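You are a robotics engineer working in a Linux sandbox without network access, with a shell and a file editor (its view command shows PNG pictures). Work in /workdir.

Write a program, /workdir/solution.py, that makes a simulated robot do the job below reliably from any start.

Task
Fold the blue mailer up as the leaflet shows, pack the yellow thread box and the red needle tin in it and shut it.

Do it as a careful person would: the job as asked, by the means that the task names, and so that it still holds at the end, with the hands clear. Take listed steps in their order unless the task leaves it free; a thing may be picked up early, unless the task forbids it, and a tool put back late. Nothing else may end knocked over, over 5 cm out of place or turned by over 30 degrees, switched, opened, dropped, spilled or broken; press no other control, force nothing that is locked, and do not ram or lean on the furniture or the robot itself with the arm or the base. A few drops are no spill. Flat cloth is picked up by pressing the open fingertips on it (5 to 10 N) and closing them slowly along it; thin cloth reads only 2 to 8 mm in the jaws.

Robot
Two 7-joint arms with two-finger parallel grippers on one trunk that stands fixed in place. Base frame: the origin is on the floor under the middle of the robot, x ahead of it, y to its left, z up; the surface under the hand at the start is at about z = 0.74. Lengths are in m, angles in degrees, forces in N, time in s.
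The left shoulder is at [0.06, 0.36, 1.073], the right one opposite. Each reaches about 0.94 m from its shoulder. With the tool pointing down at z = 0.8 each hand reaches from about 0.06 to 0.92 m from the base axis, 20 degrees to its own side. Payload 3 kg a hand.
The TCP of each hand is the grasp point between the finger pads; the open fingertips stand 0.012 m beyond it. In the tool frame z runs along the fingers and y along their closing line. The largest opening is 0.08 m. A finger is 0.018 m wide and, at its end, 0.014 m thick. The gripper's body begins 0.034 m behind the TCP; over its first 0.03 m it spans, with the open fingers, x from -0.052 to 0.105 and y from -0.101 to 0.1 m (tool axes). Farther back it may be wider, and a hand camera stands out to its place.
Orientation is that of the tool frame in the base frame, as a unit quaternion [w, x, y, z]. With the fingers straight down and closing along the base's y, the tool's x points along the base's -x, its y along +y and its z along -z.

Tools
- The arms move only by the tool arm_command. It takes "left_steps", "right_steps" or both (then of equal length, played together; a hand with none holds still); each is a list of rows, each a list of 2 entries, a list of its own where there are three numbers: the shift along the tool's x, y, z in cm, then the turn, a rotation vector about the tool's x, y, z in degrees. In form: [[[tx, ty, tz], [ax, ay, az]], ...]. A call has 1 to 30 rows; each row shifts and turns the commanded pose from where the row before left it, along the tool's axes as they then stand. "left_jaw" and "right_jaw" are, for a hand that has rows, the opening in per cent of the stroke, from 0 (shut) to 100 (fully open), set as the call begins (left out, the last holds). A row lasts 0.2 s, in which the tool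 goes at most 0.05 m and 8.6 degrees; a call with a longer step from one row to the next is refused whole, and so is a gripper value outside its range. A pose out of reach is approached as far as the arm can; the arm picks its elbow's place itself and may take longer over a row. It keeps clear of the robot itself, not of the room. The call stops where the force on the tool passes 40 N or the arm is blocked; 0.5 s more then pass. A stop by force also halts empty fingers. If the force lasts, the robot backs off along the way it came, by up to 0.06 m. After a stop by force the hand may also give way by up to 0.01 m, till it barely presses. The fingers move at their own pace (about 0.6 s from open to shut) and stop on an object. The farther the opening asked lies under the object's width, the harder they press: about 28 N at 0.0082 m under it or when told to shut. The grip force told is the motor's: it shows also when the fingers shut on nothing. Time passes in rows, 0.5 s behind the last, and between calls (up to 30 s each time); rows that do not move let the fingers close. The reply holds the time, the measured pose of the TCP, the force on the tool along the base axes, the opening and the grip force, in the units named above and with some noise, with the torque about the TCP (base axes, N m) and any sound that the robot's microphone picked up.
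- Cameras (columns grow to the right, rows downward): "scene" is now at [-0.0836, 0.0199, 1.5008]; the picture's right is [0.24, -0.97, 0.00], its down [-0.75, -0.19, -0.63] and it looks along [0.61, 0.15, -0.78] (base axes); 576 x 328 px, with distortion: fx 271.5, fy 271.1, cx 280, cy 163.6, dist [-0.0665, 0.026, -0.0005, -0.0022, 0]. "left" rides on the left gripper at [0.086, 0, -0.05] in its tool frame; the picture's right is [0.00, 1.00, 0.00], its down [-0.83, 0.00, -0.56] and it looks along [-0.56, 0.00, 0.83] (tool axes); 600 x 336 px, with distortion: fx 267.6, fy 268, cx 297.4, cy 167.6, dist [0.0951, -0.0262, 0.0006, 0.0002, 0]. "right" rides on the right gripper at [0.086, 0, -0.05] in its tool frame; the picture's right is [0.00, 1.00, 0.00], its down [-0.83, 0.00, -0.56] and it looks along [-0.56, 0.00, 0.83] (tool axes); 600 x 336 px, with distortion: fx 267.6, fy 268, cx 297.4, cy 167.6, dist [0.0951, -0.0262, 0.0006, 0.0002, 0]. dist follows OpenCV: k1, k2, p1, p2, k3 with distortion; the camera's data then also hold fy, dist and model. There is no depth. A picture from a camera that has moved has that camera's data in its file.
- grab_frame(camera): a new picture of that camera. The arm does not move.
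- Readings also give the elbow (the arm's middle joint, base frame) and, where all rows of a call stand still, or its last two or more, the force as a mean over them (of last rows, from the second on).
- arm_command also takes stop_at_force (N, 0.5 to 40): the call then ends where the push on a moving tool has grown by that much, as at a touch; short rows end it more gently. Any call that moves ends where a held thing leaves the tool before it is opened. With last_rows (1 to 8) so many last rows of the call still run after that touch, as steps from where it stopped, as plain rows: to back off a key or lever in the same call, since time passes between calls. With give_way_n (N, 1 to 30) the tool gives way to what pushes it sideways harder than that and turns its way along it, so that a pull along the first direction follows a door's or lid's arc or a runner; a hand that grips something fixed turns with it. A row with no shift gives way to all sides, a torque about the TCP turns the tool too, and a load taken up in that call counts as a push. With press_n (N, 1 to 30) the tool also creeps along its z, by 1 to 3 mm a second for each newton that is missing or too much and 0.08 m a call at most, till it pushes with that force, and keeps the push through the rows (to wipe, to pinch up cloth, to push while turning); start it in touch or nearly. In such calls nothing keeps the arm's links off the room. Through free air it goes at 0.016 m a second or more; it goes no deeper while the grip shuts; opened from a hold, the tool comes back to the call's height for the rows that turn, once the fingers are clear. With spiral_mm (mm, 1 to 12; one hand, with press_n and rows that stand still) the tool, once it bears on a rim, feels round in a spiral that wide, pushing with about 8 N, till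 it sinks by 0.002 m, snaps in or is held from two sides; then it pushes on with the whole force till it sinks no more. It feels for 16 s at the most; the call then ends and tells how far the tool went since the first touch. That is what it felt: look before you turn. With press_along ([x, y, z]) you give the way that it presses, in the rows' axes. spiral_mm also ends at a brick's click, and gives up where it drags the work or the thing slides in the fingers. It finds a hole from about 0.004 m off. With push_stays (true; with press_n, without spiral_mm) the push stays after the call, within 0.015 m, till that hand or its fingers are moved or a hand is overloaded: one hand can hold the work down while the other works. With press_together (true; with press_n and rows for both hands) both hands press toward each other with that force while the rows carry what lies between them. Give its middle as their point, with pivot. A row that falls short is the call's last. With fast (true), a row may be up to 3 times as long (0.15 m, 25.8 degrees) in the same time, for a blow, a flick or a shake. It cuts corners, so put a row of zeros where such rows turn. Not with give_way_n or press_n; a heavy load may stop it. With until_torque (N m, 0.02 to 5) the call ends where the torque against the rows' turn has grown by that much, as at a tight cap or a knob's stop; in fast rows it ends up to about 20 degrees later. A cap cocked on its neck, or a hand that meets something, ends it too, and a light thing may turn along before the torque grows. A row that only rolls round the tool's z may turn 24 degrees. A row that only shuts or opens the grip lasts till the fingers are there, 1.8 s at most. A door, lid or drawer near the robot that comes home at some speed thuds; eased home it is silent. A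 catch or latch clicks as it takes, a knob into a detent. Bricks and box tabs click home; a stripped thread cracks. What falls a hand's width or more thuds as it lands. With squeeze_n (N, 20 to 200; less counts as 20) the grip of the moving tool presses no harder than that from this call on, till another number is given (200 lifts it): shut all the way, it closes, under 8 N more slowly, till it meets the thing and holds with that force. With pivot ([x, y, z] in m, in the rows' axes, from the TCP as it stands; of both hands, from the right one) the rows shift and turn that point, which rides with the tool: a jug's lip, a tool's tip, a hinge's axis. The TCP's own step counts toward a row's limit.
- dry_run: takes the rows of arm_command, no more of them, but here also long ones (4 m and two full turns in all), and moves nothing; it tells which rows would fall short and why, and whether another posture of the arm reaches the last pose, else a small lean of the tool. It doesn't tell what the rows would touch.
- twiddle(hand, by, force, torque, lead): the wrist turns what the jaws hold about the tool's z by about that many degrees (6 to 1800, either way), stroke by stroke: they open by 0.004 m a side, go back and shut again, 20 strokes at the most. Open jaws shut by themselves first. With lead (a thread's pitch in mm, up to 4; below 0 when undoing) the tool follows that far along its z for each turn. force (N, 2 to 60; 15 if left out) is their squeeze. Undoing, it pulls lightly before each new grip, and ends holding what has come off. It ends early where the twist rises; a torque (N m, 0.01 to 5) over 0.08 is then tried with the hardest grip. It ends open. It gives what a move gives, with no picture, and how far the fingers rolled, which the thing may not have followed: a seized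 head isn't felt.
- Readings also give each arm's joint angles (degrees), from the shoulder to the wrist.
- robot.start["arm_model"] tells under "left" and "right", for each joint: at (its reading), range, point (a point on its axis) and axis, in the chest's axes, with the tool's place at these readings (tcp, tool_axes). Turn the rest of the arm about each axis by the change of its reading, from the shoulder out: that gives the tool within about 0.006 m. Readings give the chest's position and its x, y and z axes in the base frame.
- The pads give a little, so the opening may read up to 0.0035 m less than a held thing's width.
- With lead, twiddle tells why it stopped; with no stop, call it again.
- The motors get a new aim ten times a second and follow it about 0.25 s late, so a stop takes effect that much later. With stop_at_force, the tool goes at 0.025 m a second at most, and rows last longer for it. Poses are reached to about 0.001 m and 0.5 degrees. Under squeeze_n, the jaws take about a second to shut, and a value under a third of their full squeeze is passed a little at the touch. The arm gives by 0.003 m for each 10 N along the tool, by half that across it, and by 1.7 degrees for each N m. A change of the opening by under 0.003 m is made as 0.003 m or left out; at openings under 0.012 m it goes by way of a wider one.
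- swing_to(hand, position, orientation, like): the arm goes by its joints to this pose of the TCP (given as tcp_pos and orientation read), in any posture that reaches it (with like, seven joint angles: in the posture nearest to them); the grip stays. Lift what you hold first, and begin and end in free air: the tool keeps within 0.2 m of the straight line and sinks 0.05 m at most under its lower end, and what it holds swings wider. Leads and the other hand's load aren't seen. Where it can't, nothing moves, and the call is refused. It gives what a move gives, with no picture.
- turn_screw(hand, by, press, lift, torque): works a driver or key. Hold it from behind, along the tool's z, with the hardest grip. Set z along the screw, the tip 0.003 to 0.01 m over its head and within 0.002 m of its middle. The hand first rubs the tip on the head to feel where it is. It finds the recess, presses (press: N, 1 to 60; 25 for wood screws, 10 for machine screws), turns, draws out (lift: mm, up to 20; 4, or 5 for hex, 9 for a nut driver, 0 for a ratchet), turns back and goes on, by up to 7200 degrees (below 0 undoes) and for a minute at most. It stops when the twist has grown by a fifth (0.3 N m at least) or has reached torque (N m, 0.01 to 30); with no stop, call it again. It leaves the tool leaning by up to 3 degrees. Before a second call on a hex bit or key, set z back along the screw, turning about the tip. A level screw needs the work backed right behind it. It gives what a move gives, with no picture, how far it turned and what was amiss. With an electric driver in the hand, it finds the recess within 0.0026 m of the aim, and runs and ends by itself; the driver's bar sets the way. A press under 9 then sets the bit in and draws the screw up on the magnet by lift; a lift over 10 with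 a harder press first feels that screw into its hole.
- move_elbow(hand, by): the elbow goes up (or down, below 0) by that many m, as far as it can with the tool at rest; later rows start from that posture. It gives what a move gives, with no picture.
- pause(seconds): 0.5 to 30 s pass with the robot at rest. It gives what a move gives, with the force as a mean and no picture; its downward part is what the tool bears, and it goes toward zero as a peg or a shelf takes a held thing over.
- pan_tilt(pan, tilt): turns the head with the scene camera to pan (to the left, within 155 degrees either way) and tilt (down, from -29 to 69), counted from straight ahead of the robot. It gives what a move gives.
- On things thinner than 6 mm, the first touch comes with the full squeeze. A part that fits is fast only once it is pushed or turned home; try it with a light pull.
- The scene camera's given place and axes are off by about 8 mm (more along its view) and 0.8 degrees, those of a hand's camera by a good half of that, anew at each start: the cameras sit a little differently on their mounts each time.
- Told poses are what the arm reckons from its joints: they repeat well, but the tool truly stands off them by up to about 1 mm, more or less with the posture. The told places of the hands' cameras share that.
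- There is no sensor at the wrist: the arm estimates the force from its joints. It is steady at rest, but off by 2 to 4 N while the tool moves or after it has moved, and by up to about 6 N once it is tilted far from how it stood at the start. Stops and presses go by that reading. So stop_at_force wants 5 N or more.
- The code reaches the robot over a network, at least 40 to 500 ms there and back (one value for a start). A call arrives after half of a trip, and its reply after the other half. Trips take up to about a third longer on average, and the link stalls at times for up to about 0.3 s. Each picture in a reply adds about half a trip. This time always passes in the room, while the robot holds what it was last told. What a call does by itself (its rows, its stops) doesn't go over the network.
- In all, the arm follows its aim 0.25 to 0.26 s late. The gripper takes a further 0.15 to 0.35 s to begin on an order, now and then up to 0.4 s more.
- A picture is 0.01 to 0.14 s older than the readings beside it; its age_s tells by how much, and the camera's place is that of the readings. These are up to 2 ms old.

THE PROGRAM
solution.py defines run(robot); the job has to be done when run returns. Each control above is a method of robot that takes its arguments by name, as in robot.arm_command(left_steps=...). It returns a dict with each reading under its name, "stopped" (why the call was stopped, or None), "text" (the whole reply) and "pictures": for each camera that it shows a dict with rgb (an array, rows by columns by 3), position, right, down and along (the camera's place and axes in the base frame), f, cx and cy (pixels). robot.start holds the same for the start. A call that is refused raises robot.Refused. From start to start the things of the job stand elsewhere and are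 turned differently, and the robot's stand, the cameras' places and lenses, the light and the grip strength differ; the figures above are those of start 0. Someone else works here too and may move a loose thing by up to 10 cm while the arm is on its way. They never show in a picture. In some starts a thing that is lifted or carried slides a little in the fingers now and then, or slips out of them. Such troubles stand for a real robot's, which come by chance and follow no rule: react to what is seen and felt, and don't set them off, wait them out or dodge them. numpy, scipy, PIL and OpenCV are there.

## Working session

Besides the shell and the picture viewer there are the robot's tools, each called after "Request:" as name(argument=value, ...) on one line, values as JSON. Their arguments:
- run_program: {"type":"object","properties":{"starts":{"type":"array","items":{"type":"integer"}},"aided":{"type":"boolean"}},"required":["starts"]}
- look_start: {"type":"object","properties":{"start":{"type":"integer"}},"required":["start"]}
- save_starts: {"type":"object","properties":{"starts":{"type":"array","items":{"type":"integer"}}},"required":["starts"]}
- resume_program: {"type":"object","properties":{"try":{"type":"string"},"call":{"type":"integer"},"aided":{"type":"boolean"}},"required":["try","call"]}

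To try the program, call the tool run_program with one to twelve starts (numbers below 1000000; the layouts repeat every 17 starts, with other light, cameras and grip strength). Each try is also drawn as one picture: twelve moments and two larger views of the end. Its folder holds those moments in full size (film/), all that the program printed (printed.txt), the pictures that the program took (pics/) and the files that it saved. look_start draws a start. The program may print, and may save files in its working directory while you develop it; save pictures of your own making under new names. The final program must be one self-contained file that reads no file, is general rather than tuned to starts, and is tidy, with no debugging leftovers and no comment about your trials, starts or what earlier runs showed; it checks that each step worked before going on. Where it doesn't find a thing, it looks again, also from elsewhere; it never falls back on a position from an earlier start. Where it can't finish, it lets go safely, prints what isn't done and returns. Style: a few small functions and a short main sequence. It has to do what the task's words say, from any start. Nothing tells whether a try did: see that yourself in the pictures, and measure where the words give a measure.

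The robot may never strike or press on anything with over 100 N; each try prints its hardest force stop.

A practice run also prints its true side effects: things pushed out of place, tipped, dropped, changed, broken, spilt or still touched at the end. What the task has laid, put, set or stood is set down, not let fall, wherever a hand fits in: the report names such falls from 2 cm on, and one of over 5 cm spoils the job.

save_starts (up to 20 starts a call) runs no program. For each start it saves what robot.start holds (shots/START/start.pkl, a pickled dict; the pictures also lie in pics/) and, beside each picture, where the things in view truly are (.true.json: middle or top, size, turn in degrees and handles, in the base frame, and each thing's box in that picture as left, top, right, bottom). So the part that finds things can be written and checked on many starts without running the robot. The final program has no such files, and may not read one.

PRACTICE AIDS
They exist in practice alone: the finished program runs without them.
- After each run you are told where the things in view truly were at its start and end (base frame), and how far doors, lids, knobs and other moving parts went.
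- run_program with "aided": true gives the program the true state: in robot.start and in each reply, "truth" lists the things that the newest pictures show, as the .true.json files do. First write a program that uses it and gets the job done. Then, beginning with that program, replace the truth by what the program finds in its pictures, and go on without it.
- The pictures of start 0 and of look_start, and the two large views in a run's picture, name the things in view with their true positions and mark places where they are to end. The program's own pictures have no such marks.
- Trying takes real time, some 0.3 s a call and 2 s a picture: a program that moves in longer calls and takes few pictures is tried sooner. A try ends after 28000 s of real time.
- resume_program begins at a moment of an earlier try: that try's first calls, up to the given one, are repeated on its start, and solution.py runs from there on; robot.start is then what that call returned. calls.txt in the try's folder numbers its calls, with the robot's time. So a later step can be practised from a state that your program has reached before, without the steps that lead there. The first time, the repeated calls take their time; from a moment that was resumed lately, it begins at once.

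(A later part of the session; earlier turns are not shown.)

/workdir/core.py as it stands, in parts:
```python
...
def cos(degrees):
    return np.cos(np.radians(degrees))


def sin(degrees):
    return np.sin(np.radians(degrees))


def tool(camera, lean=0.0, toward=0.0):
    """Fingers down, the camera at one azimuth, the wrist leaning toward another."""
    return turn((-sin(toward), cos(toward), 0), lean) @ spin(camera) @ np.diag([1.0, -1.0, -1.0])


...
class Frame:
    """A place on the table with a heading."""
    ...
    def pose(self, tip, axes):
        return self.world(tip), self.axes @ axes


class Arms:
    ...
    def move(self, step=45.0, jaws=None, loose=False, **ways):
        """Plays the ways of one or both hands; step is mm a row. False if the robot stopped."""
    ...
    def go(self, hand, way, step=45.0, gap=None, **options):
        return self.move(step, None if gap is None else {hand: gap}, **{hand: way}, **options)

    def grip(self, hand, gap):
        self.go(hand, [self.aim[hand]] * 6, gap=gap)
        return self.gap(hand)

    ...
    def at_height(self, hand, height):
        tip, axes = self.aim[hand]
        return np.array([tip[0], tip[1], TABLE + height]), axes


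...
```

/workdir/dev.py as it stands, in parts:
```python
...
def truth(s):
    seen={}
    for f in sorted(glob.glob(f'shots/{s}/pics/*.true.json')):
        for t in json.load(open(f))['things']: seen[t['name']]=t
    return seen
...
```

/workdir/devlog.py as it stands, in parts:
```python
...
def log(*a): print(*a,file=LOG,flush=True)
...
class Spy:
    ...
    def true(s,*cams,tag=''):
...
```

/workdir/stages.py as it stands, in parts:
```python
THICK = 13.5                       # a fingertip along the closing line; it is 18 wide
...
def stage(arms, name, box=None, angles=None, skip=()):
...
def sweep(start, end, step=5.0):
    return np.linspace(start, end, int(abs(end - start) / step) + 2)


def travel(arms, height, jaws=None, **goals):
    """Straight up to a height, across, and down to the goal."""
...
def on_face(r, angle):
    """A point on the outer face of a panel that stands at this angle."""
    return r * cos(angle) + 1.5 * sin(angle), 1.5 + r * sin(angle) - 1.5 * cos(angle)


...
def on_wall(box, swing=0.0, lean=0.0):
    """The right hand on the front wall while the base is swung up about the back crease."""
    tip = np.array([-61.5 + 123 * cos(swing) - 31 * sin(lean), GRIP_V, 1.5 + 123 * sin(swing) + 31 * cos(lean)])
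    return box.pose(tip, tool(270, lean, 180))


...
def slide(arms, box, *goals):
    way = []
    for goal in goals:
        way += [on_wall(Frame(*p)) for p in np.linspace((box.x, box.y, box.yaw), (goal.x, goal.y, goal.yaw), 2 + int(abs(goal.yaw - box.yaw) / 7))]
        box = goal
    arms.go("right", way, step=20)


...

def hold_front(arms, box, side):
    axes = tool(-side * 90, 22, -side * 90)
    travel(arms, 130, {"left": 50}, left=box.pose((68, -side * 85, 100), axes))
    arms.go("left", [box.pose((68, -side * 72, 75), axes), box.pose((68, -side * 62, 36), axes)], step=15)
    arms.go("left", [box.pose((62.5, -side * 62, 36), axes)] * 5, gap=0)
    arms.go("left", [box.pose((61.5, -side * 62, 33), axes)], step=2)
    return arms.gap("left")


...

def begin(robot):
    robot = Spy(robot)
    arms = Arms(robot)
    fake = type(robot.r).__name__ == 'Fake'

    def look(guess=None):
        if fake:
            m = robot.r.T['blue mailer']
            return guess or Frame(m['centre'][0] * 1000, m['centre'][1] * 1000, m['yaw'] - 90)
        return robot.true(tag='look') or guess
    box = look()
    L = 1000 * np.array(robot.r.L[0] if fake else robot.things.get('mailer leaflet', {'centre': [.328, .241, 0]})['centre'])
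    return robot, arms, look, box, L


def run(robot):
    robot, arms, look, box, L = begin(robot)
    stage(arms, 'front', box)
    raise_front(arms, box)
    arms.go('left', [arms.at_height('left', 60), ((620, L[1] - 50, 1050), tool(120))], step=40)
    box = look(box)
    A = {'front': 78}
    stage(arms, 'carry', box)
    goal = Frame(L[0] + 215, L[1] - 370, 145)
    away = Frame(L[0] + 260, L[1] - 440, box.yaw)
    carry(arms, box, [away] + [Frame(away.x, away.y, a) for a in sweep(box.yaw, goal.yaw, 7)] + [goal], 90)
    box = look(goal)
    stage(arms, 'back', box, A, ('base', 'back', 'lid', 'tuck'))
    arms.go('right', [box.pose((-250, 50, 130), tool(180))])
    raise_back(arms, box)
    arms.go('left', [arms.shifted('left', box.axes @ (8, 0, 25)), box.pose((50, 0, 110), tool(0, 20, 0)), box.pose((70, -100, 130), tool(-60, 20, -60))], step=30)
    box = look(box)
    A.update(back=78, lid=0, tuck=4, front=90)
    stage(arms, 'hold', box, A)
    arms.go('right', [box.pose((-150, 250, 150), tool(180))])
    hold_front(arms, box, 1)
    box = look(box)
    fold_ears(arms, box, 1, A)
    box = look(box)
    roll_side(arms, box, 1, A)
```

View /workdir/start0/pics/000_scene.png

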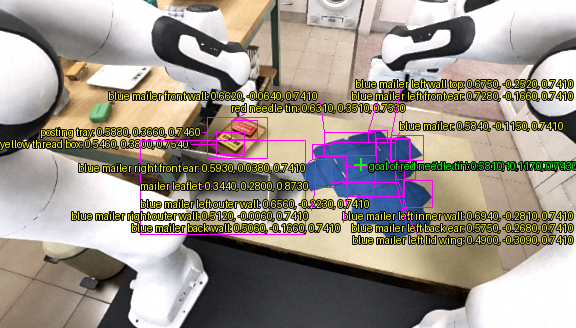

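```bash
cd /workdir; ls runs/027_start8 runs/028* ; cat runs/027_start8/log.txt; cat check.py; cat fake.py; cat model.py
```

```text
runs/027_start8:
calls.txt
film
film.png
joints.txt
log.txt
pics
printed.txt
s001_scene.png
s010_scene.png
s012_scene.png
s014_scene.png
s016_scene.png
s020_scene.png
s023_scene.png
s027_scene.png
s029_scene.png
s031_scene.png
s034_scene.png
s036_scene.png
s038_scene.png
s040_scene.png
s042_scene.png
s044_scene.png
s046_scene.png
s048_scene.png
solution.py

runs/028_start8:
calls.txt
film
film.png
joints.txt
log.txt
pics
printed.txt
s001_scene.png
s005_scene.png
s007_scene.png
s009_scene.png
s011_scene.png
s013_scene.png
s015_scene.png
s017_scene.png
s019_scene.png
solution.py
  1 TRUE look [ 589. -159.    1.] dyaw -5 tilt 0 
== front
  2    3s R 100.5,-149.6,219.5 f2,1,-1 g80.0 
  3    6s L -44.8,50.3,12.3 f0,-0,2 g80.0 
  4    9s L -43.4,50.5,6.1 f-6,6,21 g80.0 
  5   12s L -43.3,50.3,6.1 f-5,5,20 g80.0 R 145.4,-44.5,7.4 f1,1,1 g0.0 
  6   14s L -43.2,50.2,6.1 f-5,5,19 g80.0 R 144.8,-44.2,1.0 f1,0,0 g0.0 STOP row 7 (right hand): changed by as much as was asked
  7   16s L -43.5,50.0,6.1 f-5,5,20 g80.0 R 137.7,-46.1,1.4 f3,-1,-1 g0.0 STOP row 8 (right hand): changed by as much as was asked
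edge [ 62.2 -45.    1. ]
  8   18s L -43.4,50.0,6.4 f-5,5,20 g80.0 R 136.7,-45.7,1.3 f11,-3,-1 g0.0 
  9   21s L -43.6,49.9,6.4 f-6,5,20 g80.0 R 115.9,-46.2,47.8 f9,-3,2 g0.0 
 10 TRUE  [-0.8 -2.1  1. ] dyaw 0 tilt 0 F=48
 11   23s L -43.4,49.7,6.4 f-5,4,19 g80.0 R 147.4,-43.7,7.8 f-0,1,-1 g0.0 
 12 TRUE  [-0.8 -2.1  1. ] dyaw 0 tilt 0 F=20
 13   28s L -43.6,49.5,6.4 f-5,4,19 g80.0 R 51.7,-44.4,48.0 f3,2,3 g0.0 
 14 TRUE  [-0.8 -2.1  1. ] dyaw -1 tilt 0 F=117
 15   29s L -43.5,49.5,6.4 f-5,4,19 g80.0 R 105.6,-44.5,80.3 f-0,-0,-1 g0.0 
 16 TRUE  [-0.8 -2.1  1. ] dyaw 0 tilt 0 F=58
 17   31s L -43.7,49.6,6.3 f-5,4,21 g80.0 R 74.1,-54.3,32.1 f0,0,-1 g80.0 
 18   34s L -43.5,49.5,6.3 f-5,4,21 g80.0 R 61.5,-53.9,32.6 f2,2,1 g2.9 
 19   35s L -44.0,50.7,41.0 f0,-0,-1 g80.0 
 20 TRUE  [-0.8 -2.1  2. ] dyaw 0 tilt 0 F=89
== slide
 21   37s L -34.5,268.6,309.6 f0,-3,-0 g80.0 
 22   39s R 166.1,-30.0,32.1 f-3,2,2 g2.9 
== back
 23 TRUE  [ 0. -2.  1.] dyaw 0 tilt 0 F=89
 24   42s L -170.1,60.1,12.6 f-0,-1,1 g80.0 
 25   44s L -170.5,59.9,5.9 f-6,4,20 g80.0 
 26   47s L -170.5,59.7,5.9 f-7,4,21 g80.0 R 47.7,-54.7,94.8 f7,1,1 g2.9 
 27 TRUE  [-7. -3. 40.] dyaw 0 tilt 24 F=68 B=11 Lid=12
 28   50s L -170.5,59.6,5.9 f-6,4,20 g80.0 R -17.8,-54.6,150.2 f6,-0,2 g2.9 
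 29 TRUE  [-39.  -3.  63.] dyaw 0 tilt 68 F=24 B=64 Lid=4
 30   53s L -170.5,59.6,5.9 f-6,4,20 g80.0 R -103.4,-54.1,149.9 f4,3,2 g2.9 
 31 TRUE  [-80.  -3.  61.] dyaw 0 tilt 107 F=-8 B=106
 32   54s L -170.5,60.1,40.7 f-3,0,-3 g80.0 R -102.0,-55.1,151.2 f6,-0,3 g3.0 
 33   56s L -111.5,259.7,311.4 f1,-2,-1 g80.0 R -102.8,-55.0,151.3 f1,0,6 g2.9 
 34 TRUE  [-83.  -4.  61.] dyaw -1 tilt 103 F=-5 B=103 fe+=-7
 35   59s R -156.0,-54.2,124.9 f-0,2,6 g2.9 
 36 TRUE  [-103.   -3.   50.] dyaw 0 tilt 128 F=-8 B=128 fe+=-7
 37   62s R -177.8,-54.5,105.7 f-2,1,12 g2.9 
 38 TRUE  [-110.   -3.   44.] dyaw 0 tilt 140 F=-8 B=138 Lid=3 fe+=-7 O-=-2 O+=-2
 40 TRUE  [-110.   -3.   44.] dyaw 0 tilt 140 F=-8 B=138 Lid=3 fe+=-7 O-=-2 O+=-2
 41   81s R -61.1,-54.8,155.3 f0,1,1 g2.9 
 42 TRUE  [-62.  -3.  63.] dyaw 0 tilt 89 B=89 fe+=-7
 43   84s R 0.5,-54.4,139.2 f-0,0,3 g2.9 
 44 TRUE  [-31.  -3.  55.] dyaw 0 tilt 60 F=30 B=67 fe+=-7
 45   86s R 44.5,-54.7,92.7 f1,1,1 g2.9 
 46 TRUE  [-10.  -3.  32.] dyaw 0 tilt 29 F=60 B=66 fe+=-7
 47   88s R 60.5,-54.2,32.0 f2,-1,5 g2.9 
 48 TRUE  [-2. -3.  1.] dyaw 0 tilt 0 F=89 B=67 fe+=-7
import sys,runpy,os,fake
from multiprocessing import Pool
def one(n):
    f=fake.Fake(n); runpy.run_path('solution.py')['run'](f); return n,f.res,f.t
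if __name__=='__main__':
    S=[int(a) for a in sys.argv[1:] if a.isdigit()] or [0,4,5,7,10,12,13]
    with Pool(2) as p: R=p.map(one,S)
    fake.summary({n:r for n,r,t in R},'all' in sys.argv); print('time',R[0][2])
"""Runs a program on the kinematic stand-in and reports clearances per stage."""
import numpy as np, sys, cv2
from scipy.spatial.transform import Rotation as Rot
from scipy.spatial import cKDTree
import model as M, dev, core
_pts={}
def panel_pts(name):
    if name not in _pts:
        poly=np.array(core.PANELS[name][3],np.float32); lo,hi=poly.min(0),poly.max(0)
        G=[(u,v) for u in np.linspace(lo[0],hi[0],int((hi[0]-lo[0])/5)+2) for v in np.linspace(lo[1],hi[1],int((hi[1]-lo[1])/5)+2) if cv2.pointPolygonTest(poly,(float(u),float(v)),True)>-.5]
        _pts[name]=np.c_[G,np.full(len(G),1.5)]
    return _pts[name]
def box_cloud(frame,angles,skip=()):
    pl=core.placed_panels(angles)
    return np.vstack([frame.world(panel_pts(n)@pl[n][0].T+pl[n][1]) for n in core.PANELS if n not in skip])/1000
LEAF={1:([.37,.18],90),9:([.34,.18],90)}
class Fake:
    class Refused(Exception): pass
    def __init__(s,n):
        s.start=dev.start(n); s.T=dev.truth(n); s.j={h:np.array(s.start[h+'_joint angles']) for h in core.HANDS}
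        s.cmd={h:(M.frames(h,s.j[h])[-1][:3,3],M.frames(h,s.j[h])[-1][:3,:3]) for h in core.HANDS}
        s.g={h:.08 for h in core.HANDS}; L=s.T.get('mailer leaflet'); s.L=(L['centre'],L['yaw']) if L else LEAF[n]
        s.leaf=cKDTree(M.leaflet_pts(*s.L)); s.res={}; s.stage='start'; s.t=0; s.box=None; s.sph={h:M.spheres(h,s.j[h],.08) for h in core.HANDS}
    def note(s,k,v):
        d=s.res.setdefault(s.stage,{}); d[k]=min(d.get(k,1e9),v)
    def set_box(s,frame,angles,skip=()): s.box=cKDTree(box_cloud(frame,angles,skip))
    def arm_command(s,**k):
        hs=[h for h in core.HANDS if h+'_steps' in k]; N=len(k[hs[0]+'_steps']); assert N<=30
        for h in hs:
            if h+'_jaw' in k: s.g[h]=k[h+'_jaw']*.0008; assert 0<=k[h+'_jaw']<=100
        for i in range(N):
            for h in hs:
                t,a=k[h+'_steps'][i]; assert np.linalg.norm(t)<=5 and np.linalg.norm(a)<=8.6,(t,a)
                p,R=s.cmd[h]; s.cmd[h]=(p+R@np.array(t)/100,R@Rot.from_rotvec(np.radians(a)).as_matrix())
                s.j[h],e=M.ik(h,s.j[h],*s.cmd[h]); S=s.sph[h]=M.spheres(h,s.j[h],s.g[h]); H=h[0].upper()
                s.note(H+'err',-e*1000); s.note(H+'lim',np.minimum(s.j[h]-M.LO,M.HI-s.j[h]).min()); s.note(H+'j4',s.j[h][3])
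                big=np.vstack([S['arm'],S['body']])
                s.note(H+'leaf',1000*M.cloud_gap(s.leaf,np.vstack([big,S['fing']]))); s.note(H+'tab',1000*((big[:,2]-big[:,3]).min()-.74))
                if s.box: s.note(H+'box',1000*M.cloud_gap(s.box,big))
            s.note('hands',1000*M.gap(*[np.vstack([s.sph[h]['arm'],s.sph[h]['body'],s.sph[h]['fing'][::6]]) for h in core.HANDS]))
        s.t+=N*.2+.8; return s.reply()
    def reply(s):
        r={'stopped':None,'text':'','time_s':s.t}
        for h in core.HANDS:
            p,R=s.cmd[h]; q=Rot.from_matrix(R).as_quat()
            r.update({h+'_tcp_pos':list(p),h+'_orientation':[q[3],*q[:3]],h+'_wrist_force':[0,0,20],h+'_finger_gap':s.g[h],h+'_joint angles':list(s.j[h])})
        return r
    def pause(s,**k): return s.reply()
    def pan_tilt(s,**k): return s.reply()
    def grab_frame(s,**k): return {}
LIMS={'err':-1,'lim':10,'j4':42,'leaf':35,'tab':12,'box':10,'hands':25}
def summary(results,all=False):
    stages=list(dict.fromkeys(st for r in results.values() for st in r))
    for st in stages:
        o=[]
        for k in dict.fromkeys(k for r in results.values() for k in r.get(st,{})):
            v,n=min((r[st][k],n) for n,r in results.items() if k in r.get(st,{}))
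            if all or v<LIMS[k if k=='hands' else k[1:]]: o.append(f'{k}={v:.0f}(s{n})')
        print(f'{st:14s}',*o)
"""Offline kinematic stand-in for the robot: IK, joint limits, clearances (dev only)."""
import numpy as np, pickle
from scipy.spatial.transform import Rotation as Rot
from scipy.spatial import cKDTree
def dh(a,d,al,th):
    ca,sa,ct,st=np.cos(al),np.sin(al),np.cos(th),np.sin(th)
    return np.array([[ct,-st,0,a],[st*ca,ct*ca,-sa,-d*sa],[st*sa,ct*sa,ca,d*ca],[0,0,0,1]])
P=np.pi/2
DH=[(0,.333,0),(0,0,-P),(0,.316,P),(.0825,0,P),(-.0825,.384,-P),(0,0,P),(.088,0,P)]
LO=np.array([-164,-99,-164,6,-164,-33,-209.]);HI=np.array([164,99,164,174,164,179,119.])
def sgn(h): s=1 if h=='right' else -1; return np.array([s,1,s,-1,s,-1,s])
def frames(h,j):
    q=np.radians(np.array(j)*sgn(h)+[0,0,0,0,0,180,0])
    T=np.eye(4);T[:3,3]=[.06,.36 if h=='left' else -.36,.74];out=[]
    for (a,d,al),t in zip(DH,q): T=T@dh(a,d,al,t); out.append(T)
    out.append(T@dh(0,.207,0,np.pi)); return out
def ik(h,j,p,R,it=30):
    j=np.array(j,float)
    for _ in range(it):
        F=frames(h,j);T=F[-1]
        e=np.r_[p-T[:3,3],0.3*Rot.from_matrix(R@T[:3,:3].T).as_rotvec()]
        if np.linalg.norm(e)<2e-4: break
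        J=np.array([np.r_[np.cross(f[:3,2],T[:3,3]-f[:3,3]),0.3*f[:3,2]]*s for f,s in zip(F[:7],sgn(h))]).T
        for k in range(2):
            dq=np.degrees(J.T@np.linalg.solve(J@J.T+1e-4*np.eye(6),e))
            bad=((j+dq>HI)|(j+dq<[-164,-99,-164,27,-164,-33,-209]))
            if not bad.any(): break
            J[:,bad]=0
        dq*=min(1,10/max(1e-9,abs(dq).max()))
        j=np.clip(j+dq,LO,HI)
    return j,np.linalg.norm(e)
def line(a,b,r,n): return [(*(np.array(a)+(np.array(b)-a)*t),r) for t in np.linspace(0,1,n)]
LINKS={1:line([0,0,-.06],[0,0,.06],.065,3)+line([0,0,0],[0,-.2,0],.06,5),
 2:line([0,0,-.2],[0,0,-.06],.06,4)+line([.0825,0,0],[.0825,.06,0],.055,2),
 3:line([0,0,0],[0,0,.06],.055,2)+line([-.0825,.06,0],[-.0825,.12,0],.06,2),
 4:line([0,0,-.26],[0,0.02,-.2],.057,3)+line([0,.06,-.19],[0,.09,-.06],.035,6)+line([0,.05,0],[0,.08,0],.05,2),
 5:line([0,0,0],[0,0,.01],.05,1)+line([.088,-.01,0],[.088,.04,0],.047,3)+[(.044,0,0,.045)],
 6:line([0,0,.045],[0,0,.07],.044,2)}
def box(lo,hi,r):
    ax=[np.linspace(a+r,b-r,max(1,int(np.ceil((b-a-2*r)/(1.2*r)))+1)) for a,b in zip(lo,hi)]
    G=np.stack(np.meshgrid(*ax),-1).reshape(-1,3); return np.c_[G,np.full(len(G),r)]
BODY=np.vstack([box([-21,-101,-112],[21,101,-34],8),box([-52,-17,-83],[-20,17,-48],5),box([-20,-90,-150],[20,90,-110],15),
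   [(93,0,-66,20)],line([25,0,-92],[80,0,-70],8,6)])/1000
def fingers(g):
    o=[]
    for s in (1,-1):
        for lo,hi in (([-9,0,-6],[9,14,12]),([-9,6,-16],[9,20,-6]),([-10,12,-34],[10,26,-16])):
            b=box(lo,hi,3); b[:,1]=s*(b[:,1]+g*500); o.append(b)
    return np.vstack(o)/1000
def spheres(h,j,g):
    F=frames(h,j);parts={}
    tf=lambda T,S:np.c_[np.array(S)[:,:3]@T[:3,:3].T+T[:3,3],np.array(S)[:,3]]
    parts['arm']=np.vstack([tf(F[k],S) for k,S in LINKS.items()]);parts['body']=tf(F[7],BODY);parts['fing']=tf(F[7],fingers(g))
    return parts
def gap(A,B):
    d=np.linalg.norm(A[:,None,:3]-B[None,:,:3],axis=2)-A[:,3:]-B[:,3]; return d.min()
def leaflet_pts(c,yaw):
    t,y=np.meshgrid(np.linspace(0,1,30),np.linspace(-.21,.21,43))
    Q=np.stack([.096-.129*t,y,.265*t],-1).reshape(-1,3)
    return Q@Rot.from_euler('z',yaw-90,degrees=True).as_matrix().T+[c[0],c[1],.74]
def cloud_gap(tree,S): return (tree.query(S[:,:3])[0]-S[:,3]).min()
if __name__=='__main__':
    d=pickle.load(open('shots/0/start.pkl','rb'))
    for h in ('left','right'):
        T=frames(h,d[h+'_joint angles'])[-1]; print(T.round(3),d[h+'_tcp_pos'])
    print(frames('left',[10.9, 16.6, 13.0, 112.2, 69.3, 50.5, -114.1])[-1].round(3))
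```

```bash
cd /workdir; python3 -c "
import dev,numpy as np
for n in range(17):
    T=dev.truth(n); L=T.get('mailer leaflet'); m=T['blue mailer']; t=T.get('posting tray')
    f=lambda t:(np.round(np.array(t['centre'][:2])*1000).astype(int).tolist(),round(t['yaw'])) if t else None
    print(n,'L',f(L),'M',f(m),'T',f(t),'Y',f(T.get('yellow thread box')),'R',f(T.get('red needle tin')))
print(T['posting tray'])
"; cat trace.py; cat sheet.py
```

```text
0 L ([344, 280], 90) M ([584, -115], 123) T ([588, 366], 71) Y ([546, 380], 68) R ([631, 351], 75)
1 L None M ([684, -203], 72) T ([590, 250], -101) Y ([634, 242], -104) R ([546, 259], -97)
2 L ([339, 238], 92) M ([650, -157], 117) T ([589, 271], -64) Y ([630, 291], -67) R ([548, 252], -60)
3 L ([383, 193], 90) M ([666, -219], 86) T ([619, 259], 3) Y ([617, 304], 0) R ([621, 214], 7)
4 L ([372, 85], 90) M ([637, -314], 69) T ([622, 182], -109) Y ([665, 167], -112) R ([579, 197], -105)
5 L ([373, 285], 92) M ([690, -123], 72) T ([623, 363], -50) Y ([657, 392], -53) R ([588, 334], -46)
6 L ([322, 185], 90) M ([630, -211], 91) T ([552, 269], 3) Y ([549, 314], 0) R ([554, 224], 7)
7 L ([322, 85], 90) M ([628, -319], 103) T ([584, 100], -93) Y ([629, 98], -96) R ([539, 103], -89)
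8 L ([328, 241], 93) M ([589, -159], 85) T ([586, 305], 116) Y ([545, 286], 113) R ([626, 325], 120)
9 L None M ([640, -213], 101) T ([588, 261], -141) Y ([616, 226], -144) R ([559, 296], -137)
10 L ([375, 81], 87) M ([637, -321], 105) T ([617, 147], 84) Y ([572, 151], 81) R ([662, 142], 88)
11 L ([336, 183], 87) M ([659, -204], 87) T ([583, 259], 72) Y ([540, 273], 69) R ([625, 246], 76)
12 L ([444, 178], 89) M ([723, -212], 73) T None Y ([724, 288], -68) R ([643, 250], -61)
13 L ([439, 125], 91) M ([687, -242], 97) T ([680, 206], -160) Y ([695, 163], -163) R ([665, 248], -156)
14 L ([367, 279], 90) M ([654, -115], 96) T None Y ([635, 323], -177) R ([626, 412], -170)
15 L ([341, 179], 90) M ([602, -197], 99) T ([577, 194], 75) Y ([534, 206], 72) R ([620, 182], 79)
16 L ([321, 229], 91) M ([606, -151], 73) T ([568, 270], -4) Y ([571, 315], -7) R ([565, 225], 0)
{'name': 'posting tray', 'centre': [0.568, 0.27, 0.746], 'size': [0.15, 0.2, 0.013], 'yaw': -4.0, 'tilt': 0, 'foot_top_z': [0.74, 0.753], 'box': [204, 143, 262, 177]}
import sys,runpy,fake,numpy as np
f=fake.Fake(int(sys.argv[1])); orig=f.arm_command
def ac(**k):
    r=orig(**k)
    if f.stage in sys.argv[2:]:
        for h in ('left','right'):
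            if h+'_steps' in k: print(f.stage,h[0],np.round(f.cmd[h][0]*1000),np.round(f.j[h]),len(k[h+'_steps']))
    return r
f.arm_command=ac
runpy.run_path('solution.py')['run'](f)
import sys,glob,cv2,numpy as np,os
def last(): return sorted(glob.glob('/workdir/runs/*'))[-1]
if __name__=='__main__':
    d=sorted(glob.glob(f'/workdir/runs/{sys.argv[1]}*'))[0] if sys.argv[1]!='-' else last()
    cols=int(sys.argv[2]); sc=float(sys.argv[3]); fs=[]
    for pat in sys.argv[4:]: fs+=sorted(glob.glob(f'{d}/{pat}'))
    ims=[]
    for f in fs:
        im=cv2.resize(cv2.imread(f),(int(600*sc),int(336*sc)),interpolation=cv2.INTER_CUBIC if sc>1 else cv2.INTER_AREA)
        cv2.putText(im,os.path.basename(f)[:-4],(4,16),0,0.55,(0,0,255),2); ims.append(im)
    while len(ims)%cols: ims.append(np.zeros_like(ims[0]))
    cv2.imwrite('/workdir/pics/a.png',np.vstack([np.hstack(ims[i:i+cols]) for i in range(0,len(ims),cols)]))
```

View /workdir/runs/027_start8/film.png

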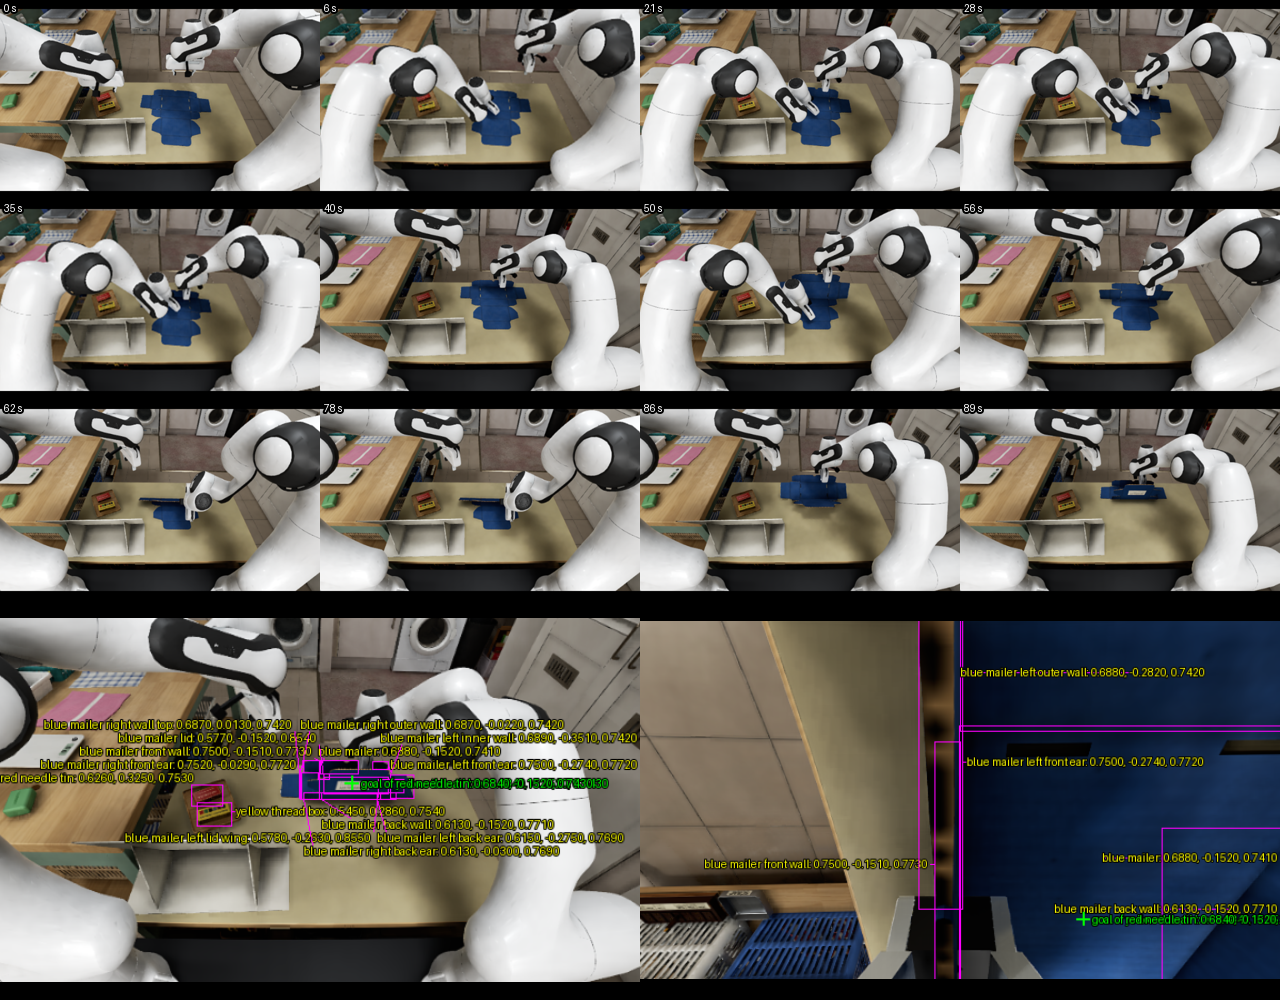

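```bash
cd /workdir; cp stages.py stages_v2.py; python3 - <<'EOF'
s=open('stages.py').read()
i=s.index('def hold_front'); j=s.index('def begin')
new='''def on_front(box, side, up=0.0, out=0.0):
    """The left hand on the front wall, at the end away from the side that is worked on."""
    return box.pose((61.5 + out, -side * (62 + 0.4 * up), 33 + up), tool(-side * 90, 22, -side * 90))


def hold_front(arms, box, side, out=0.0):
    travel(arms, 150, {"left": 50}, left=on_front(box, side, 60, out))
    arms.go("left", [on_front(box, side, 0, out)], step=15)
    arms.go("left", [on_front(box, side)] * 6, gap=0)
    return arms.gap("left")


def fork(box, side, u, w, z, lean=58):
    """The right hand reaching in from beside the box; w counts outward from the walls' ends."""
    return box.pose((u, side * (95 + w), z), tool(-side * 90, lean, side * 90))


def fold_ear(arms, box, side, end, gap, wall):
    """Folds in the ear of the front (1) or back (-1) wall."""
    def at(a):
        r = np.interp(a, (0, 70, 110, 155), (42, 42, 34, 27))
        z = np.interp(a, (100, 140), (28, 19))
        hinge = 61.5 + (z + 6) / np.tan(np.radians(wall))
        corner = (gap / 2 if gap else -THICK) + np.interp(a, (75, 105), (0, THICK if gap else 2 * THICK))
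        return fork(box, side, end * (hinge - r * sin(a) + 1.5 * cos(a) - corner), r * cos(a) + 1.5 * sin(a) + 4.8, z)
    (tip, axes), away = at(-22), box.axes @ (0, side * 40, 0)
    arms.go("right", [(tip + away, axes), (tip, axes)], gap=gap, step=30)
    arms.go("right", [at(a) for a in sweep(-22, 90, 8)], step=9)
    arms.robot.true()
    arms.go("right", [at(a) for a in sweep(90, 155, 8)] + [at(155)] * 15, step=9)
    arms.robot.true()
    arms.go("right", [at(120), (at(100)[0] + 2 * away, axes)], step=20)
    arms.robot.true()


def fold_ears(arms, box, side, A):
    stage(arms, 'to ears', box, A)
    travel(arms, 150, {"right": 0}, right=fork(box, side, 90, 100, 50))
    stage(arms, 'fe', box, A, [('front ear', side)])
    fold_ear(arms, box, side, 1, 0, 90)
    A['front ear', side] = 85
    stage(arms, 'be', box, A, [('back ear', side)])
    fold_ear(arms, box, side, -1, 70, A['back'])
    A['back ear', side] = 85


def raise_side(arms, box, side, A):
    """The left hand tips the box so that the right can get under the side flap and push it upright."""
    stage(arms, 'under', box, A, [(n, side) for n in ('outer', 'top', 'inner')])
    arms.go("right", [fork(box, side, 35, 150, 40, 45), fork(box, side, 35, 150, 10, 45)], gap=0, step=30)
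    tip, axes = on_front(box, side)
    arms.go("left", [(tip + box.axes @ (123 * cos(a) - 123, 0, 123 * sin(a)), axes) for a in sweep(0, 21)], step=10)
    arms.robot.true()
    arms.go("right", [fork(box, side, 35, 125, 10, 45)], step=10)
    arms.go("right", [fork(box, side, 35, 115, 25, 55)], step=10)
    arms.robot.true()
    arms.go("left", [(tip + box.axes @ (123 * cos(a) - 123, 0, 123 * sin(a)), axes) for a in sweep(21, 0)], step=10)
    arms.robot.true()
    at = lambda a, r: fork(box, side, 35, on_face(r, a)[0] + 8, on_face(r, a)[1] - 7.6)
    arms.go("right", [at(a, np.interp(a, (17, 60), (110, 55))) for a in sweep(17, 60)], step=10)
    arms.robot.true()
    arms.go("right", [at(a, 55) for a in sweep(60, 90)] + [at(90, 55)] * 8, step=8)
    arms.robot.true()
    arms.go("right", [at(60, 55), fork(box, side, 35, 130, 40)], step=20)
    arms.robot.true()


def roll_side(arms, box, side, A):
    """Curls the side flap over the ears with one finger and pinches it home."""
    stage(arms, 'roll', box, A, [(n, side) for n in ('outer', 'top', 'inner')])
    gap, u = 66, 15
    at = lambda w, z: box.pose((u, side * (95 + w), z), tool(0))
    face = gap / 2 + THICK
    arms.go("right", [fork(box, side, u, 170, 110, 30), at(125 + face, 110), at(125 + face, 62)], gap=gap, step=30)
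    for part in ([(85, 74), (50, 92), (15, 102)], [(-10, 104), (-35, 99)], [(-50, 88), (-58, 72)], [(-58, 58), (-54, 44)]):
        arms.go("right", [at(w + face, z) for w, z in part], step=8)
        arms.robot.true()
    arms.go("right", [at(-10, 34)], step=4, gap=46); arms.robot.true()
    arms.go("right", [at(-4, 24)], step=4, gap=26); arms.robot.true()
    arms.go("right", [at(0, 23)] * 7, gap=0); arms.robot.true('right', 'scene')


'''
k=s.index('def run(robot)')
open('stages.py','w').write(s[:i]+new+s[j:k])
EOF
cat > exp.py <<'EOF'


def run(robot):
    robot, arms, look, box, L = begin(robot)
    fake = type(robot.r).__name__ == 'Fake'
    away = ((L[0] + 250, L[1] - 130, 1050), tool(120))
    if fake:
        box = Frame(690, L[1] - 390, 0)
        arms.move(left=[away], right=[on_wall(box)], jaws={'right': 3})
    A = dict(front=90, back=68)
    stage(arms, 'drag', box)
    D = Frame(L[0] + 200, L[1] - 390, 0)
    slide(arms, box, D)
    box = look(D)
    stage(arms, 'handover', box, A)
    log('gap', hold_front(arms, box, -1))
    arms.grip('right', 40)
    arms.go('right', [arms.at_height('right', 100), box.pose((90, -180, 150), tool(270))])
    box = look(box)
    fold_ears(arms, box, -1, A)
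    raise_side(arms, box, -1, A)
    roll_side(arms, box, -1, A)
EOF
cat core.py devlog.py stages.py exp.py > solution.py; OMP_NUM_THREADS=1 python3 check.py 8 0 4 5 7 10 12 13
```

```text
start         
drag          
handover       Lerr=-5(s13) Lj4=27(s13) Lleaf=-3(s13) Lbox=6(s8)
to ears       
fe             Rtab=8(s8) Rbox=-7(s10)
be             Rtab=8(s8) Rbox=6(s7)
under          Lerr=-5(s13) Lj4=27(s13) Lleaf=-3(s13) Lbox=6(s8)
roll           Rlim=9(s7) Rbox=2(s8)
time 93.20000000000002
```

```bash
cd /workdir; OMP_NUM_THREADS=1 python3 check.py 8 all; for s in 0 4 7 10 12; do echo s$s; OMP_NUM_THREADS=1 python3 check.py $s | grep -E 'hand|fe'; done
```

```text
start          Lerr=-0(s8) Llim=28(s8) Lj4=114(s8) Lleaf=77(s8) Ltab=268(s8) Rerr=-0(s8) Rlim=48(s8) Rj4=86(s8) Rleaf=256(s8) Rtab=78(s8) hands=181(s8)
drag           Rerr=-0(s8) Rlim=48(s8) Rj4=86(s8) Rleaf=201(s8) Rtab=78(s8) hands=192(s8)
handover       Lerr=-0(s8) Llim=53(s8) Lj4=102(s8) Lleaf=113(s8) Ltab=49(s8) Lbox=6(s8) hands=41(s8) Rerr=-0(s8) Rlim=47(s8) Rj4=125(s8) Rleaf=201(s8) Rtab=78(s8) Rbox=15(s8)
to ears        Rerr=-0(s8) Rlim=49(s8) Rj4=111(s8) Rleaf=325(s8) Rtab=39(s8) Rbox=60(s8) hands=184(s8)
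fe             Rerr=-0(s8) Rlim=47(s8) Rj4=110(s8) Rleaf=282(s8) Rtab=8(s8) Rbox=-6(s8) hands=114(s8)
be             Rerr=-0(s8) Rlim=36(s8) Rj4=126(s8) Rleaf=260(s8) Rtab=8(s8) Rbox=7(s8) hands=126(s8)
under          Rerr=-0(s8) Rlim=49(s8) Rj4=119(s8) Rleaf=313(s8) Rtab=14(s8) Rbox=34(s8) hands=149(s8) Lerr=-0(s8) Llim=53(s8) Lj4=102(s8) Lleaf=113(s8) Ltab=49(s8) Lbox=6(s8)
roll           Rerr=-0(s8) Rlim=30(s8) Rj4=123(s8) Rleaf=206(s8) Rtab=56(s8) Rbox=2(s8) hands=27(s8)
time 93.20000000000002
s0
handover       Lbox=7(s0)
fe             Rtab=9(s0) Rbox=-6(s0)
s4
handover       Lleaf=12(s4) Lbox=7(s4)
fe             Rtab=9(s4) Rbox=-7(s4)
s7
handover       Lbox=7(s7)
fe             Rtab=9(s7) Rbox=-5(s7)
s10
handover       Lleaf=5(s10) Lbox=6(s10)
fe             Rtab=9(s10) Rbox=-7(s10)
s12
handover       Lleaf=28(s12) Lbox=6(s12)
fe             Rtab=8(s12) Rbox=-6(s12)
```

```bash
cd /workdir; python3 - <<'EOF'
s=open('stages.py').read()
s=s.replace('''        corner = (gap / 2 if gap else -THICK) + np.interp(a, (75, 105), (0, THICK if gap else 2 * THICK))
        return fork(box, side, end * (hinge - r * sin(a) + 1.5 * cos(a) - corner), r * cos(a) + 1.5 * sin(a) + 4.8, z)''','''        finger = end * (hinge - r * sin(a) + 1.5 * cos(a) - np.interp(a, (75, 105), (-THICK / 2, THICK / 2)))
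        return fork(box, side, finger + (gap + THICK) / 2, r * cos(a) + 1.5 * sin(a) + 4.8, z)''')
s=s.replace('''{"right": 0}, right=fork(box, side, 90, 100, 50))''','''{"right": 70}, right=fork(box, side, 125, 100, 50))''').replace("fold_ear(arms, box, side, 1, 0, 90)","fold_ear(arms, box, side, 1, 70, 90)")
open('stages.py','w').write(s)
EOF
cat core.py devlog.py stages.py exp.py > solution.py; OMP_NUM_THREADS=1 python3 check.py 8
```

```text
start         
drag          
handover       Lbox=6(s8)
to ears       
fe             Rtab=8(s8) Rbox=7(s8)
be             Rtab=8(s8) Rbox=7(s8)
under          Lbox=6(s8)
roll           Rbox=2(s8)
time 93.60000000000002
```

Request:
resume_program(try="027_start8", call=47, aided=true)

```text
start 8: the program ran to its end; ended at 180 s after 55 calls; force stops 2, the hardest at 50 N; side effects: mend box front is still touched; mend box left side is still touched; mend box left inner is still touched; mend box flap is still touched; picture: runs/029_start8/film.png
truly, at the start (base frame, m): blue mailer middle [0.589, -0.159, 0.741], turned 85.0 degrees; yellow thread box middle [0.545, 0.286, 0.754], turned 113.0 degrees; blue mailer inside top [0.585, -0.159, 0.743], turned 85.0 degrees; red needle tin middle [0.626, 0.325, 0.753], turned 120.0 degrees; mailer leaflet middle [0.328, 0.241, 0.873], turned 93.0 degrees; blue mailer front wall middle [0.681, -0.166, 0.741], turned to 0.0 degrees (shut 90.0, open 0.0); blue mailer back wall middle [0.496, -0.152, 0.741], turned to -0.0 degrees (shut 90.0, open 0.0); blue mailer left outer wall middle [0.578, -0.289, 0.741], turned to 0.0 degrees (shut 90.0, open 0.0); blue mailer left front ear middle [0.67, -0.288, 0.741], turned to -0.0 degrees (shut 90.0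, open 0.0); blue mailer right outer wall middle [0.599, -0.029, 0.741], turned to 0.0 degrees (shut 90.0, open 0.0); blue mailer left wall top middle [0.576, -0.323, 0.741], turned to 0.0 degrees (shut 90.0, open 0.0); blue mailer left back ear middle [0.488, -0.274, 0.741], turned to 0.0 degrees (shut 90.0, open 0.0); posting tray middle [0.586, 0.305, 0.746], turned 116.0 degrees; blue mailer right front ear middle [0.69, -0.044, 0.741], turned to -0.0 degrees (shut 90.0, open 0.0); blue mailer right back ear middle [0.507, -0.03, 0.741], turned to 0.0 degrees (shut 90.0, open 0.0); blue mailer right wall top middle [0.602, 0.005, 0.741], turned to 0.0 degrees (shut 90.0, open 0.0)
truly, at the end (base frame, m): blue mailer middle [0.527, -0.157, 0.741], turned 91.0 degrees; yellow thread box middle [0.545, 0.286, 0.754], turned 113.0 degrees; blue mailer inside top [0.523, -0.157, 0.743], turned 91.0 degrees; red needle tin middle [0.626, 0.325, 0.753], turned 120.0 degrees; blue mailer left inner wall middle [0.528, -0.229, 0.793], turned to 107.6 degrees (shut 90.0, open 0.0); blue mailer left wall top middle [0.529, -0.255, 0.808], turned to 19.0 degrees (shut 90.0, open 0.0); blue mailer left front ear middle [0.563, -0.252, 0.772], turned to 89.5 degrees (shut 90.0, open 0.0); blue mailer left outer wall middle [0.529, -0.256, 0.773], turned to 89.5 degrees (shut 90.0, open 0.0); blue mailer right front ear middle [0.591, -0.034, 0.772], turned to -7.0 degrees (shut 90.0, open 0.0); blue mailer left back ear middle [0.484, -0.253, 0.779], turned to 89.4 degrees (shut 90.0, open 0.0); blue mailer front wall middle [0.589, -0.156, 0.773], turned to 89.3 degrees (shut 90.0, open 0.0); blue mailer right outer wall middle [0.526, -0.027, 0.742], turned to 0.6 degrees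 (shut 90.0, open 0.0); blue mailer back wall middle [0.456, -0.158, 0.772], turned to 72.2 degrees (shut 90.0, open 0.0); blue mailer right wall top middle [0.525, 0.008, 0.742], turned to -0.0 degrees (shut 90.0, open 0.0); blue mailer left lid wing middle [0.427, -0.269, 0.859], turned to 0.6 degrees (shut 90.0, open 0.0); blue mailer right back ear middle [0.455, -0.036, 0.77], turned to 0.0 degrees (shut 90.0, open 0.0)
truly, parts that move: blue mailer front wall turns from 90 (shut) to 0 (open) degrees: 0 at the start, 0 to 89.3 on the way, 89.3 at the end; blue mailer back wall turns from 90 (shut) to 0 (open) degrees: -0 at the start, -0 to 79.4 on the way, 72.2 at the end; blue mailer left outer wall turns from 90 (shut) to 0 (open) degrees: 0 at the start, 0 to 90.4 on the way, 89.5 at the end; blue mailer left front ear turns from 90 (shut) to 0 (open) degrees: -0 at the start, -0 to 151.7 on the way, 89.5 at the end; blue mailer right outer wall turns from 90 (shut) to 0 (open) degrees: 0 at the start, 0 to 0.6 on the way, 0.6 at the end; blue mailer left wall top turns from 90 (shut) to 0 (open) degrees: 0 at the start, -0.2 to 48.2 on the way, 19 at the end; blue mailer left back ear turns from 90 (shut) to 0 (open) degrees: 0 at the start, 0 to 158.9 on the way, 89.4 at the end; blue mailer right front ear turns from 90 (shut) to 0 (open) degrees: -0 at the start, -7 to -0 on the way, -7 at the end
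```

```bash
cd /workdir; cat $(ls -d runs/* | tail -1)/log.txt
```

```text
  1 TRUE look [ 688. -152.    1.] dyaw 0 tilt 0 F=89 B=67 fe+=-7
== drag
  2   91s R -98.3,-51.4,31.5 f3,0,2 g2.9 
  3 TRUE look [-160.    1.    1.] dyaw 0 tilt 0 F=89 B=67 fe+=-7
== handover
  4   94s L 62.2,87.0,92.1 f-1,-2,2 g49.9 
  5   96s L 61.6,62.5,32.9 f-1,-1,2 g49.9 
  6   98s L 61.4,62.6,32.8 f-1,-0,3 g2.9 
gap 2.9
  7  101s R 62.0,-52.3,30.8 f2,1,0 g39.9 
  8  102s R 89.6,-179.9,148.6 f-0,2,-1 g39.9 
  9 TRUE look [ 0. -1.  2.] dyaw 0 tilt 0 F=89 B=68 fe+=-7
== to ears
 10  110s R 124.8,-194.7,48.8 f2,-2,0 g69.9 
== fe
 11  111s R 127.3,-137.8,26.9 f0,-2,-0 g69.9 
 12  115s R 65.7,-100.5,26.4 f2,-3,-0 g69.9 
 13 TRUE  [-1.  1.  2.] dyaw 0 tilt 0 F=88 B=68 fe-=90 fe+=-7
 14  121s R 83.7,-75.4,17.9 f-1,0,1 g70.1 
 15 TRUE  [1. 0. 2.] dyaw 1 tilt 0 F=89 B=68 fe-=152 fe+=-7
 16  123s R 62.7,-174.4,26.1 f-0,0,-1 g69.9 
 17 TRUE  [0. 0. 2.] dyaw 0 tilt 0 F=89 B=68 fe-=86 fe+=-7
== be
 18  125s R -57.4,-137.1,25.7 f2,-2,1 g69.9 
 19  129s R 4.3,-100.4,26.5 f0,-4,2 g69.8 
 20 TRUE  [-1.  1.  2.] dyaw 0 tilt 0 F=89 B=79 fe-=92 fe+=-7 be-=90
 21  135s R -10.6,-74.9,17.5 f2,-2,2 g69.4 
 22 TRUE  [-2.  1.  2.] dyaw -1 tilt 0 F=88 B=72 fe-=142 fe+=-7 be-=159
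 23  137s R 6.3,-173.7,26.4 f1,0,0 g69.9 
 24 TRUE  [0. 0. 2.] dyaw 0 tilt 0 F=89 B=71 fe-=86 fe+=-7 be-=90
== under
 25  139s R 34.7,-244.2,8.1 f0,-1,-1 g0.0 
 26  141s L 53.5,62.3,76.8 f0,-1,2 g2.9 
 27 TRUE  [-4. -1. 24.] dyaw 0 tilt 21 F=68 B=71 fe-=86 fe+=-7 be-=90
 28  142s R 34.3,-219.1,8.3 f1,-1,-0 g0.0 
 29  143s R 34.3,-211.0,23.8 f-1,-4,0 g0.0 
 30 TRUE  [-1.  1. 24.] dyaw 1 tilt 21 F=69 B=71 fe-=86 fe+=-7 be-=90 O-=5 T-=4 I-=4
 31  145s L 61.3,62.6,32.4 f-1,-2,4 g2.9 
 32 TRUE  [-1.  0.  2.] dyaw 0 tilt 0 F=89 B=71 fe-=86 fe+=-7 be-=90 O-=13 T-=7 I-=6
 33  149s R 34.5,-130.9,38.9 f1,-1,-1 g0.0 
 34 TRUE  [-1.  0.  2.] dyaw 0 tilt 0 F=89 B=70 fe-=87 fe+=-7 be-=90 O-=60
 35  153s R 34.7,-104.7,47.7 f1,-4,-0 g0.0 
 36 TRUE  [-1.  0.  2.] dyaw 0 tilt 0 F=89 B=70 fe-=90 fe+=-7 be-=90 O-=90
 37  155s R 34.1,-223.4,38.5 f2,-0,1 g0.0 
 38 TRUE  [-1. -1.  2.] dyaw 0 tilt 0 F=89 B=70 fe-=86 fe+=-7 be-=90 O-=46
== roll
 39  162s R 14.2,-265.3,107.4 f0,1,-0 g66.3 
 40  165s R 14.7,-265.3,58.8 f1,-0,-0 g66.3 
 41  169s R 14.6,-155.7,99.5 f0,1,-1 g66.1 
 42 TRUE  [-1. -1.  2.] dyaw 0 tilt 0 F=89 B=71 fe-=89 fe+=-7 be-=90 O-=86 T-=6 I-=5
 43  171s R 14.9,-107.3,97.6 f1,-2,1 g65.8 
 44 TRUE  [-1.  0.  2.] dyaw 0 tilt 0 F=89 B=71 fe-=90 fe+=-7 be-=95 O-=90 T-=38 I-=15
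 45  173s R 15.1,-82.5,70.9 f-0,-2,3 g66.1 
 46 TRUE  [-1.  0.  2.] dyaw 0 tilt 0 F=89 B=71 fe-=90 fe+=-7 be-=98 O-=90 T-=48 I-=41
 47  175s R 15.3,-85.8,47.5 f-2,2,12 g66.6 
 48 TRUE  [-1.  0.  1.] dyaw 0 tilt 0 F=89 B=71 fe-=90 fe+=-7 be-=92 O-=90 T-=24 I-=95
 49  177s R 15.9,-81.3,44.0 f-8,3,30 g47.1 
SHORT 10.719626290631707
 50 TRUE  [-2. -3.  1.] dyaw 0 tilt 0 F=89 B=71 fe-=90 fe+=-7 be-=90 O-=90 T-=21 I-=103
 51  178s R 17.7,-81.0,43.5 f1,-1,6 g44.2 STOP row 3 (right hand): passed its limit at 45 N 
 52 TRUE  [-1. -3.  2.] dyaw 0 tilt 0 F=89 B=72 fe-=90 fe+=-7 be-=90 O-=89 T-=20 I-=101
 53  179s R 17.5,-82.9,42.4 f0,2,6 g43.9 STOP row 3 (right hand): passed its limit at 50 N 
 55 TRUE  [-1. -5.  1.] dyaw 1 tilt 0 F=89 B=72 fe-=90 fe+=-7 be-=89 O-=90 T-=19 I-=108
```

```bash
cd /workdir
ls runs/029_start8/pics | head -3; ls runs/029_start8/film; python3 sheet.py 029 2 1.3 's054_right.png' 's048_scene.png' 'film/*end*'; tail -5 runs/029_start8/calls.txt | cut -c1-200
```

```text
062_scene.json
062_scene.png
064_scene.json
00_86s.png
01_91s.png
02_110s.png
03_121s.png
04_129s.png
05_141s.png
06_145s.png
07_155s.png
08_169s.png
09_174s.png
10_178s.png
11_180s.png
98 178.0 s arm_command
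99 178.2 s grab_frame
100 179.3 s arm_command
101 179.4 s grab_frame
102 179.6 s grab_frame
```

View /workdir/pics/a.png

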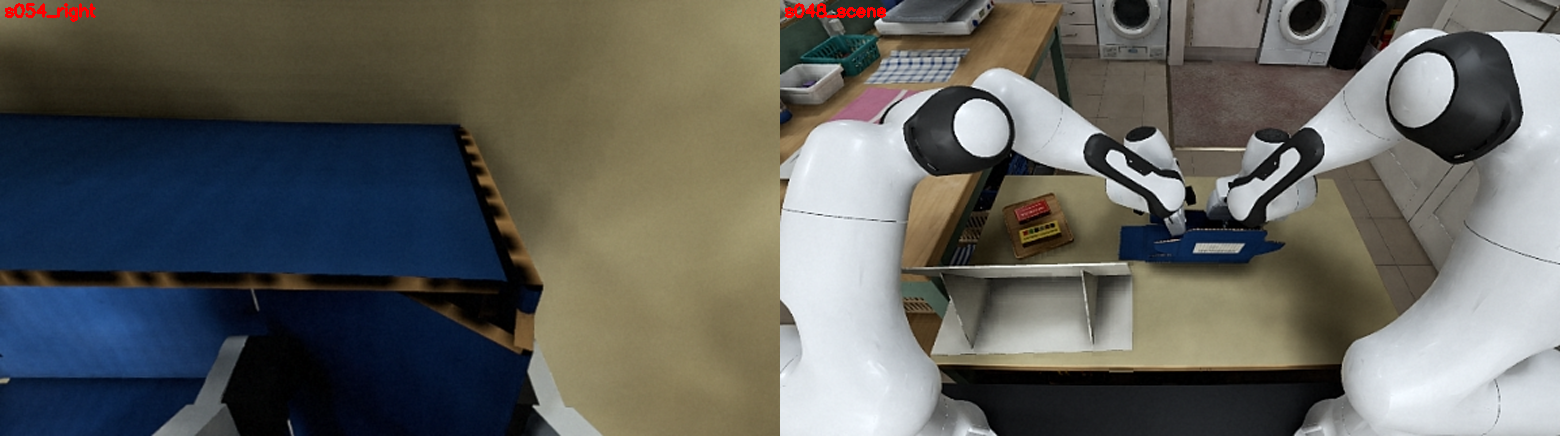

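```bash
cd /workdir; cp exp.py exp_side.py; cat > exp.py <<'EOF'


def run(robot):
    robot, arms, look, box, L = begin(robot)
    box = Frame(690, 241 - 390, 0)
    stage(arms, 'back', box)
    swung = lambda a, b: [on_wall(box, s, np.interp(s, (100, 140, 170), (0, 40, 52))) for s in sweep(a, b, 3)]
    for a, b in ((130, 144), (144, 152), (152, 160), (160, 168)):
        ok = arms.go("right", swung(a, b), step=5, loose=True); robot.true('scene')
        if not ok: break
    robot.true('left', 'right')
    for a, b in ((b, 100), (100, 60), (60, 0)):
        arms.go("right", swung(a, b), step=14); robot.true()
    robot.true('left', 'right')
EOF
cat core.py devlog.py stages.py exp.py > solution.py
```

```text
(no output)
```

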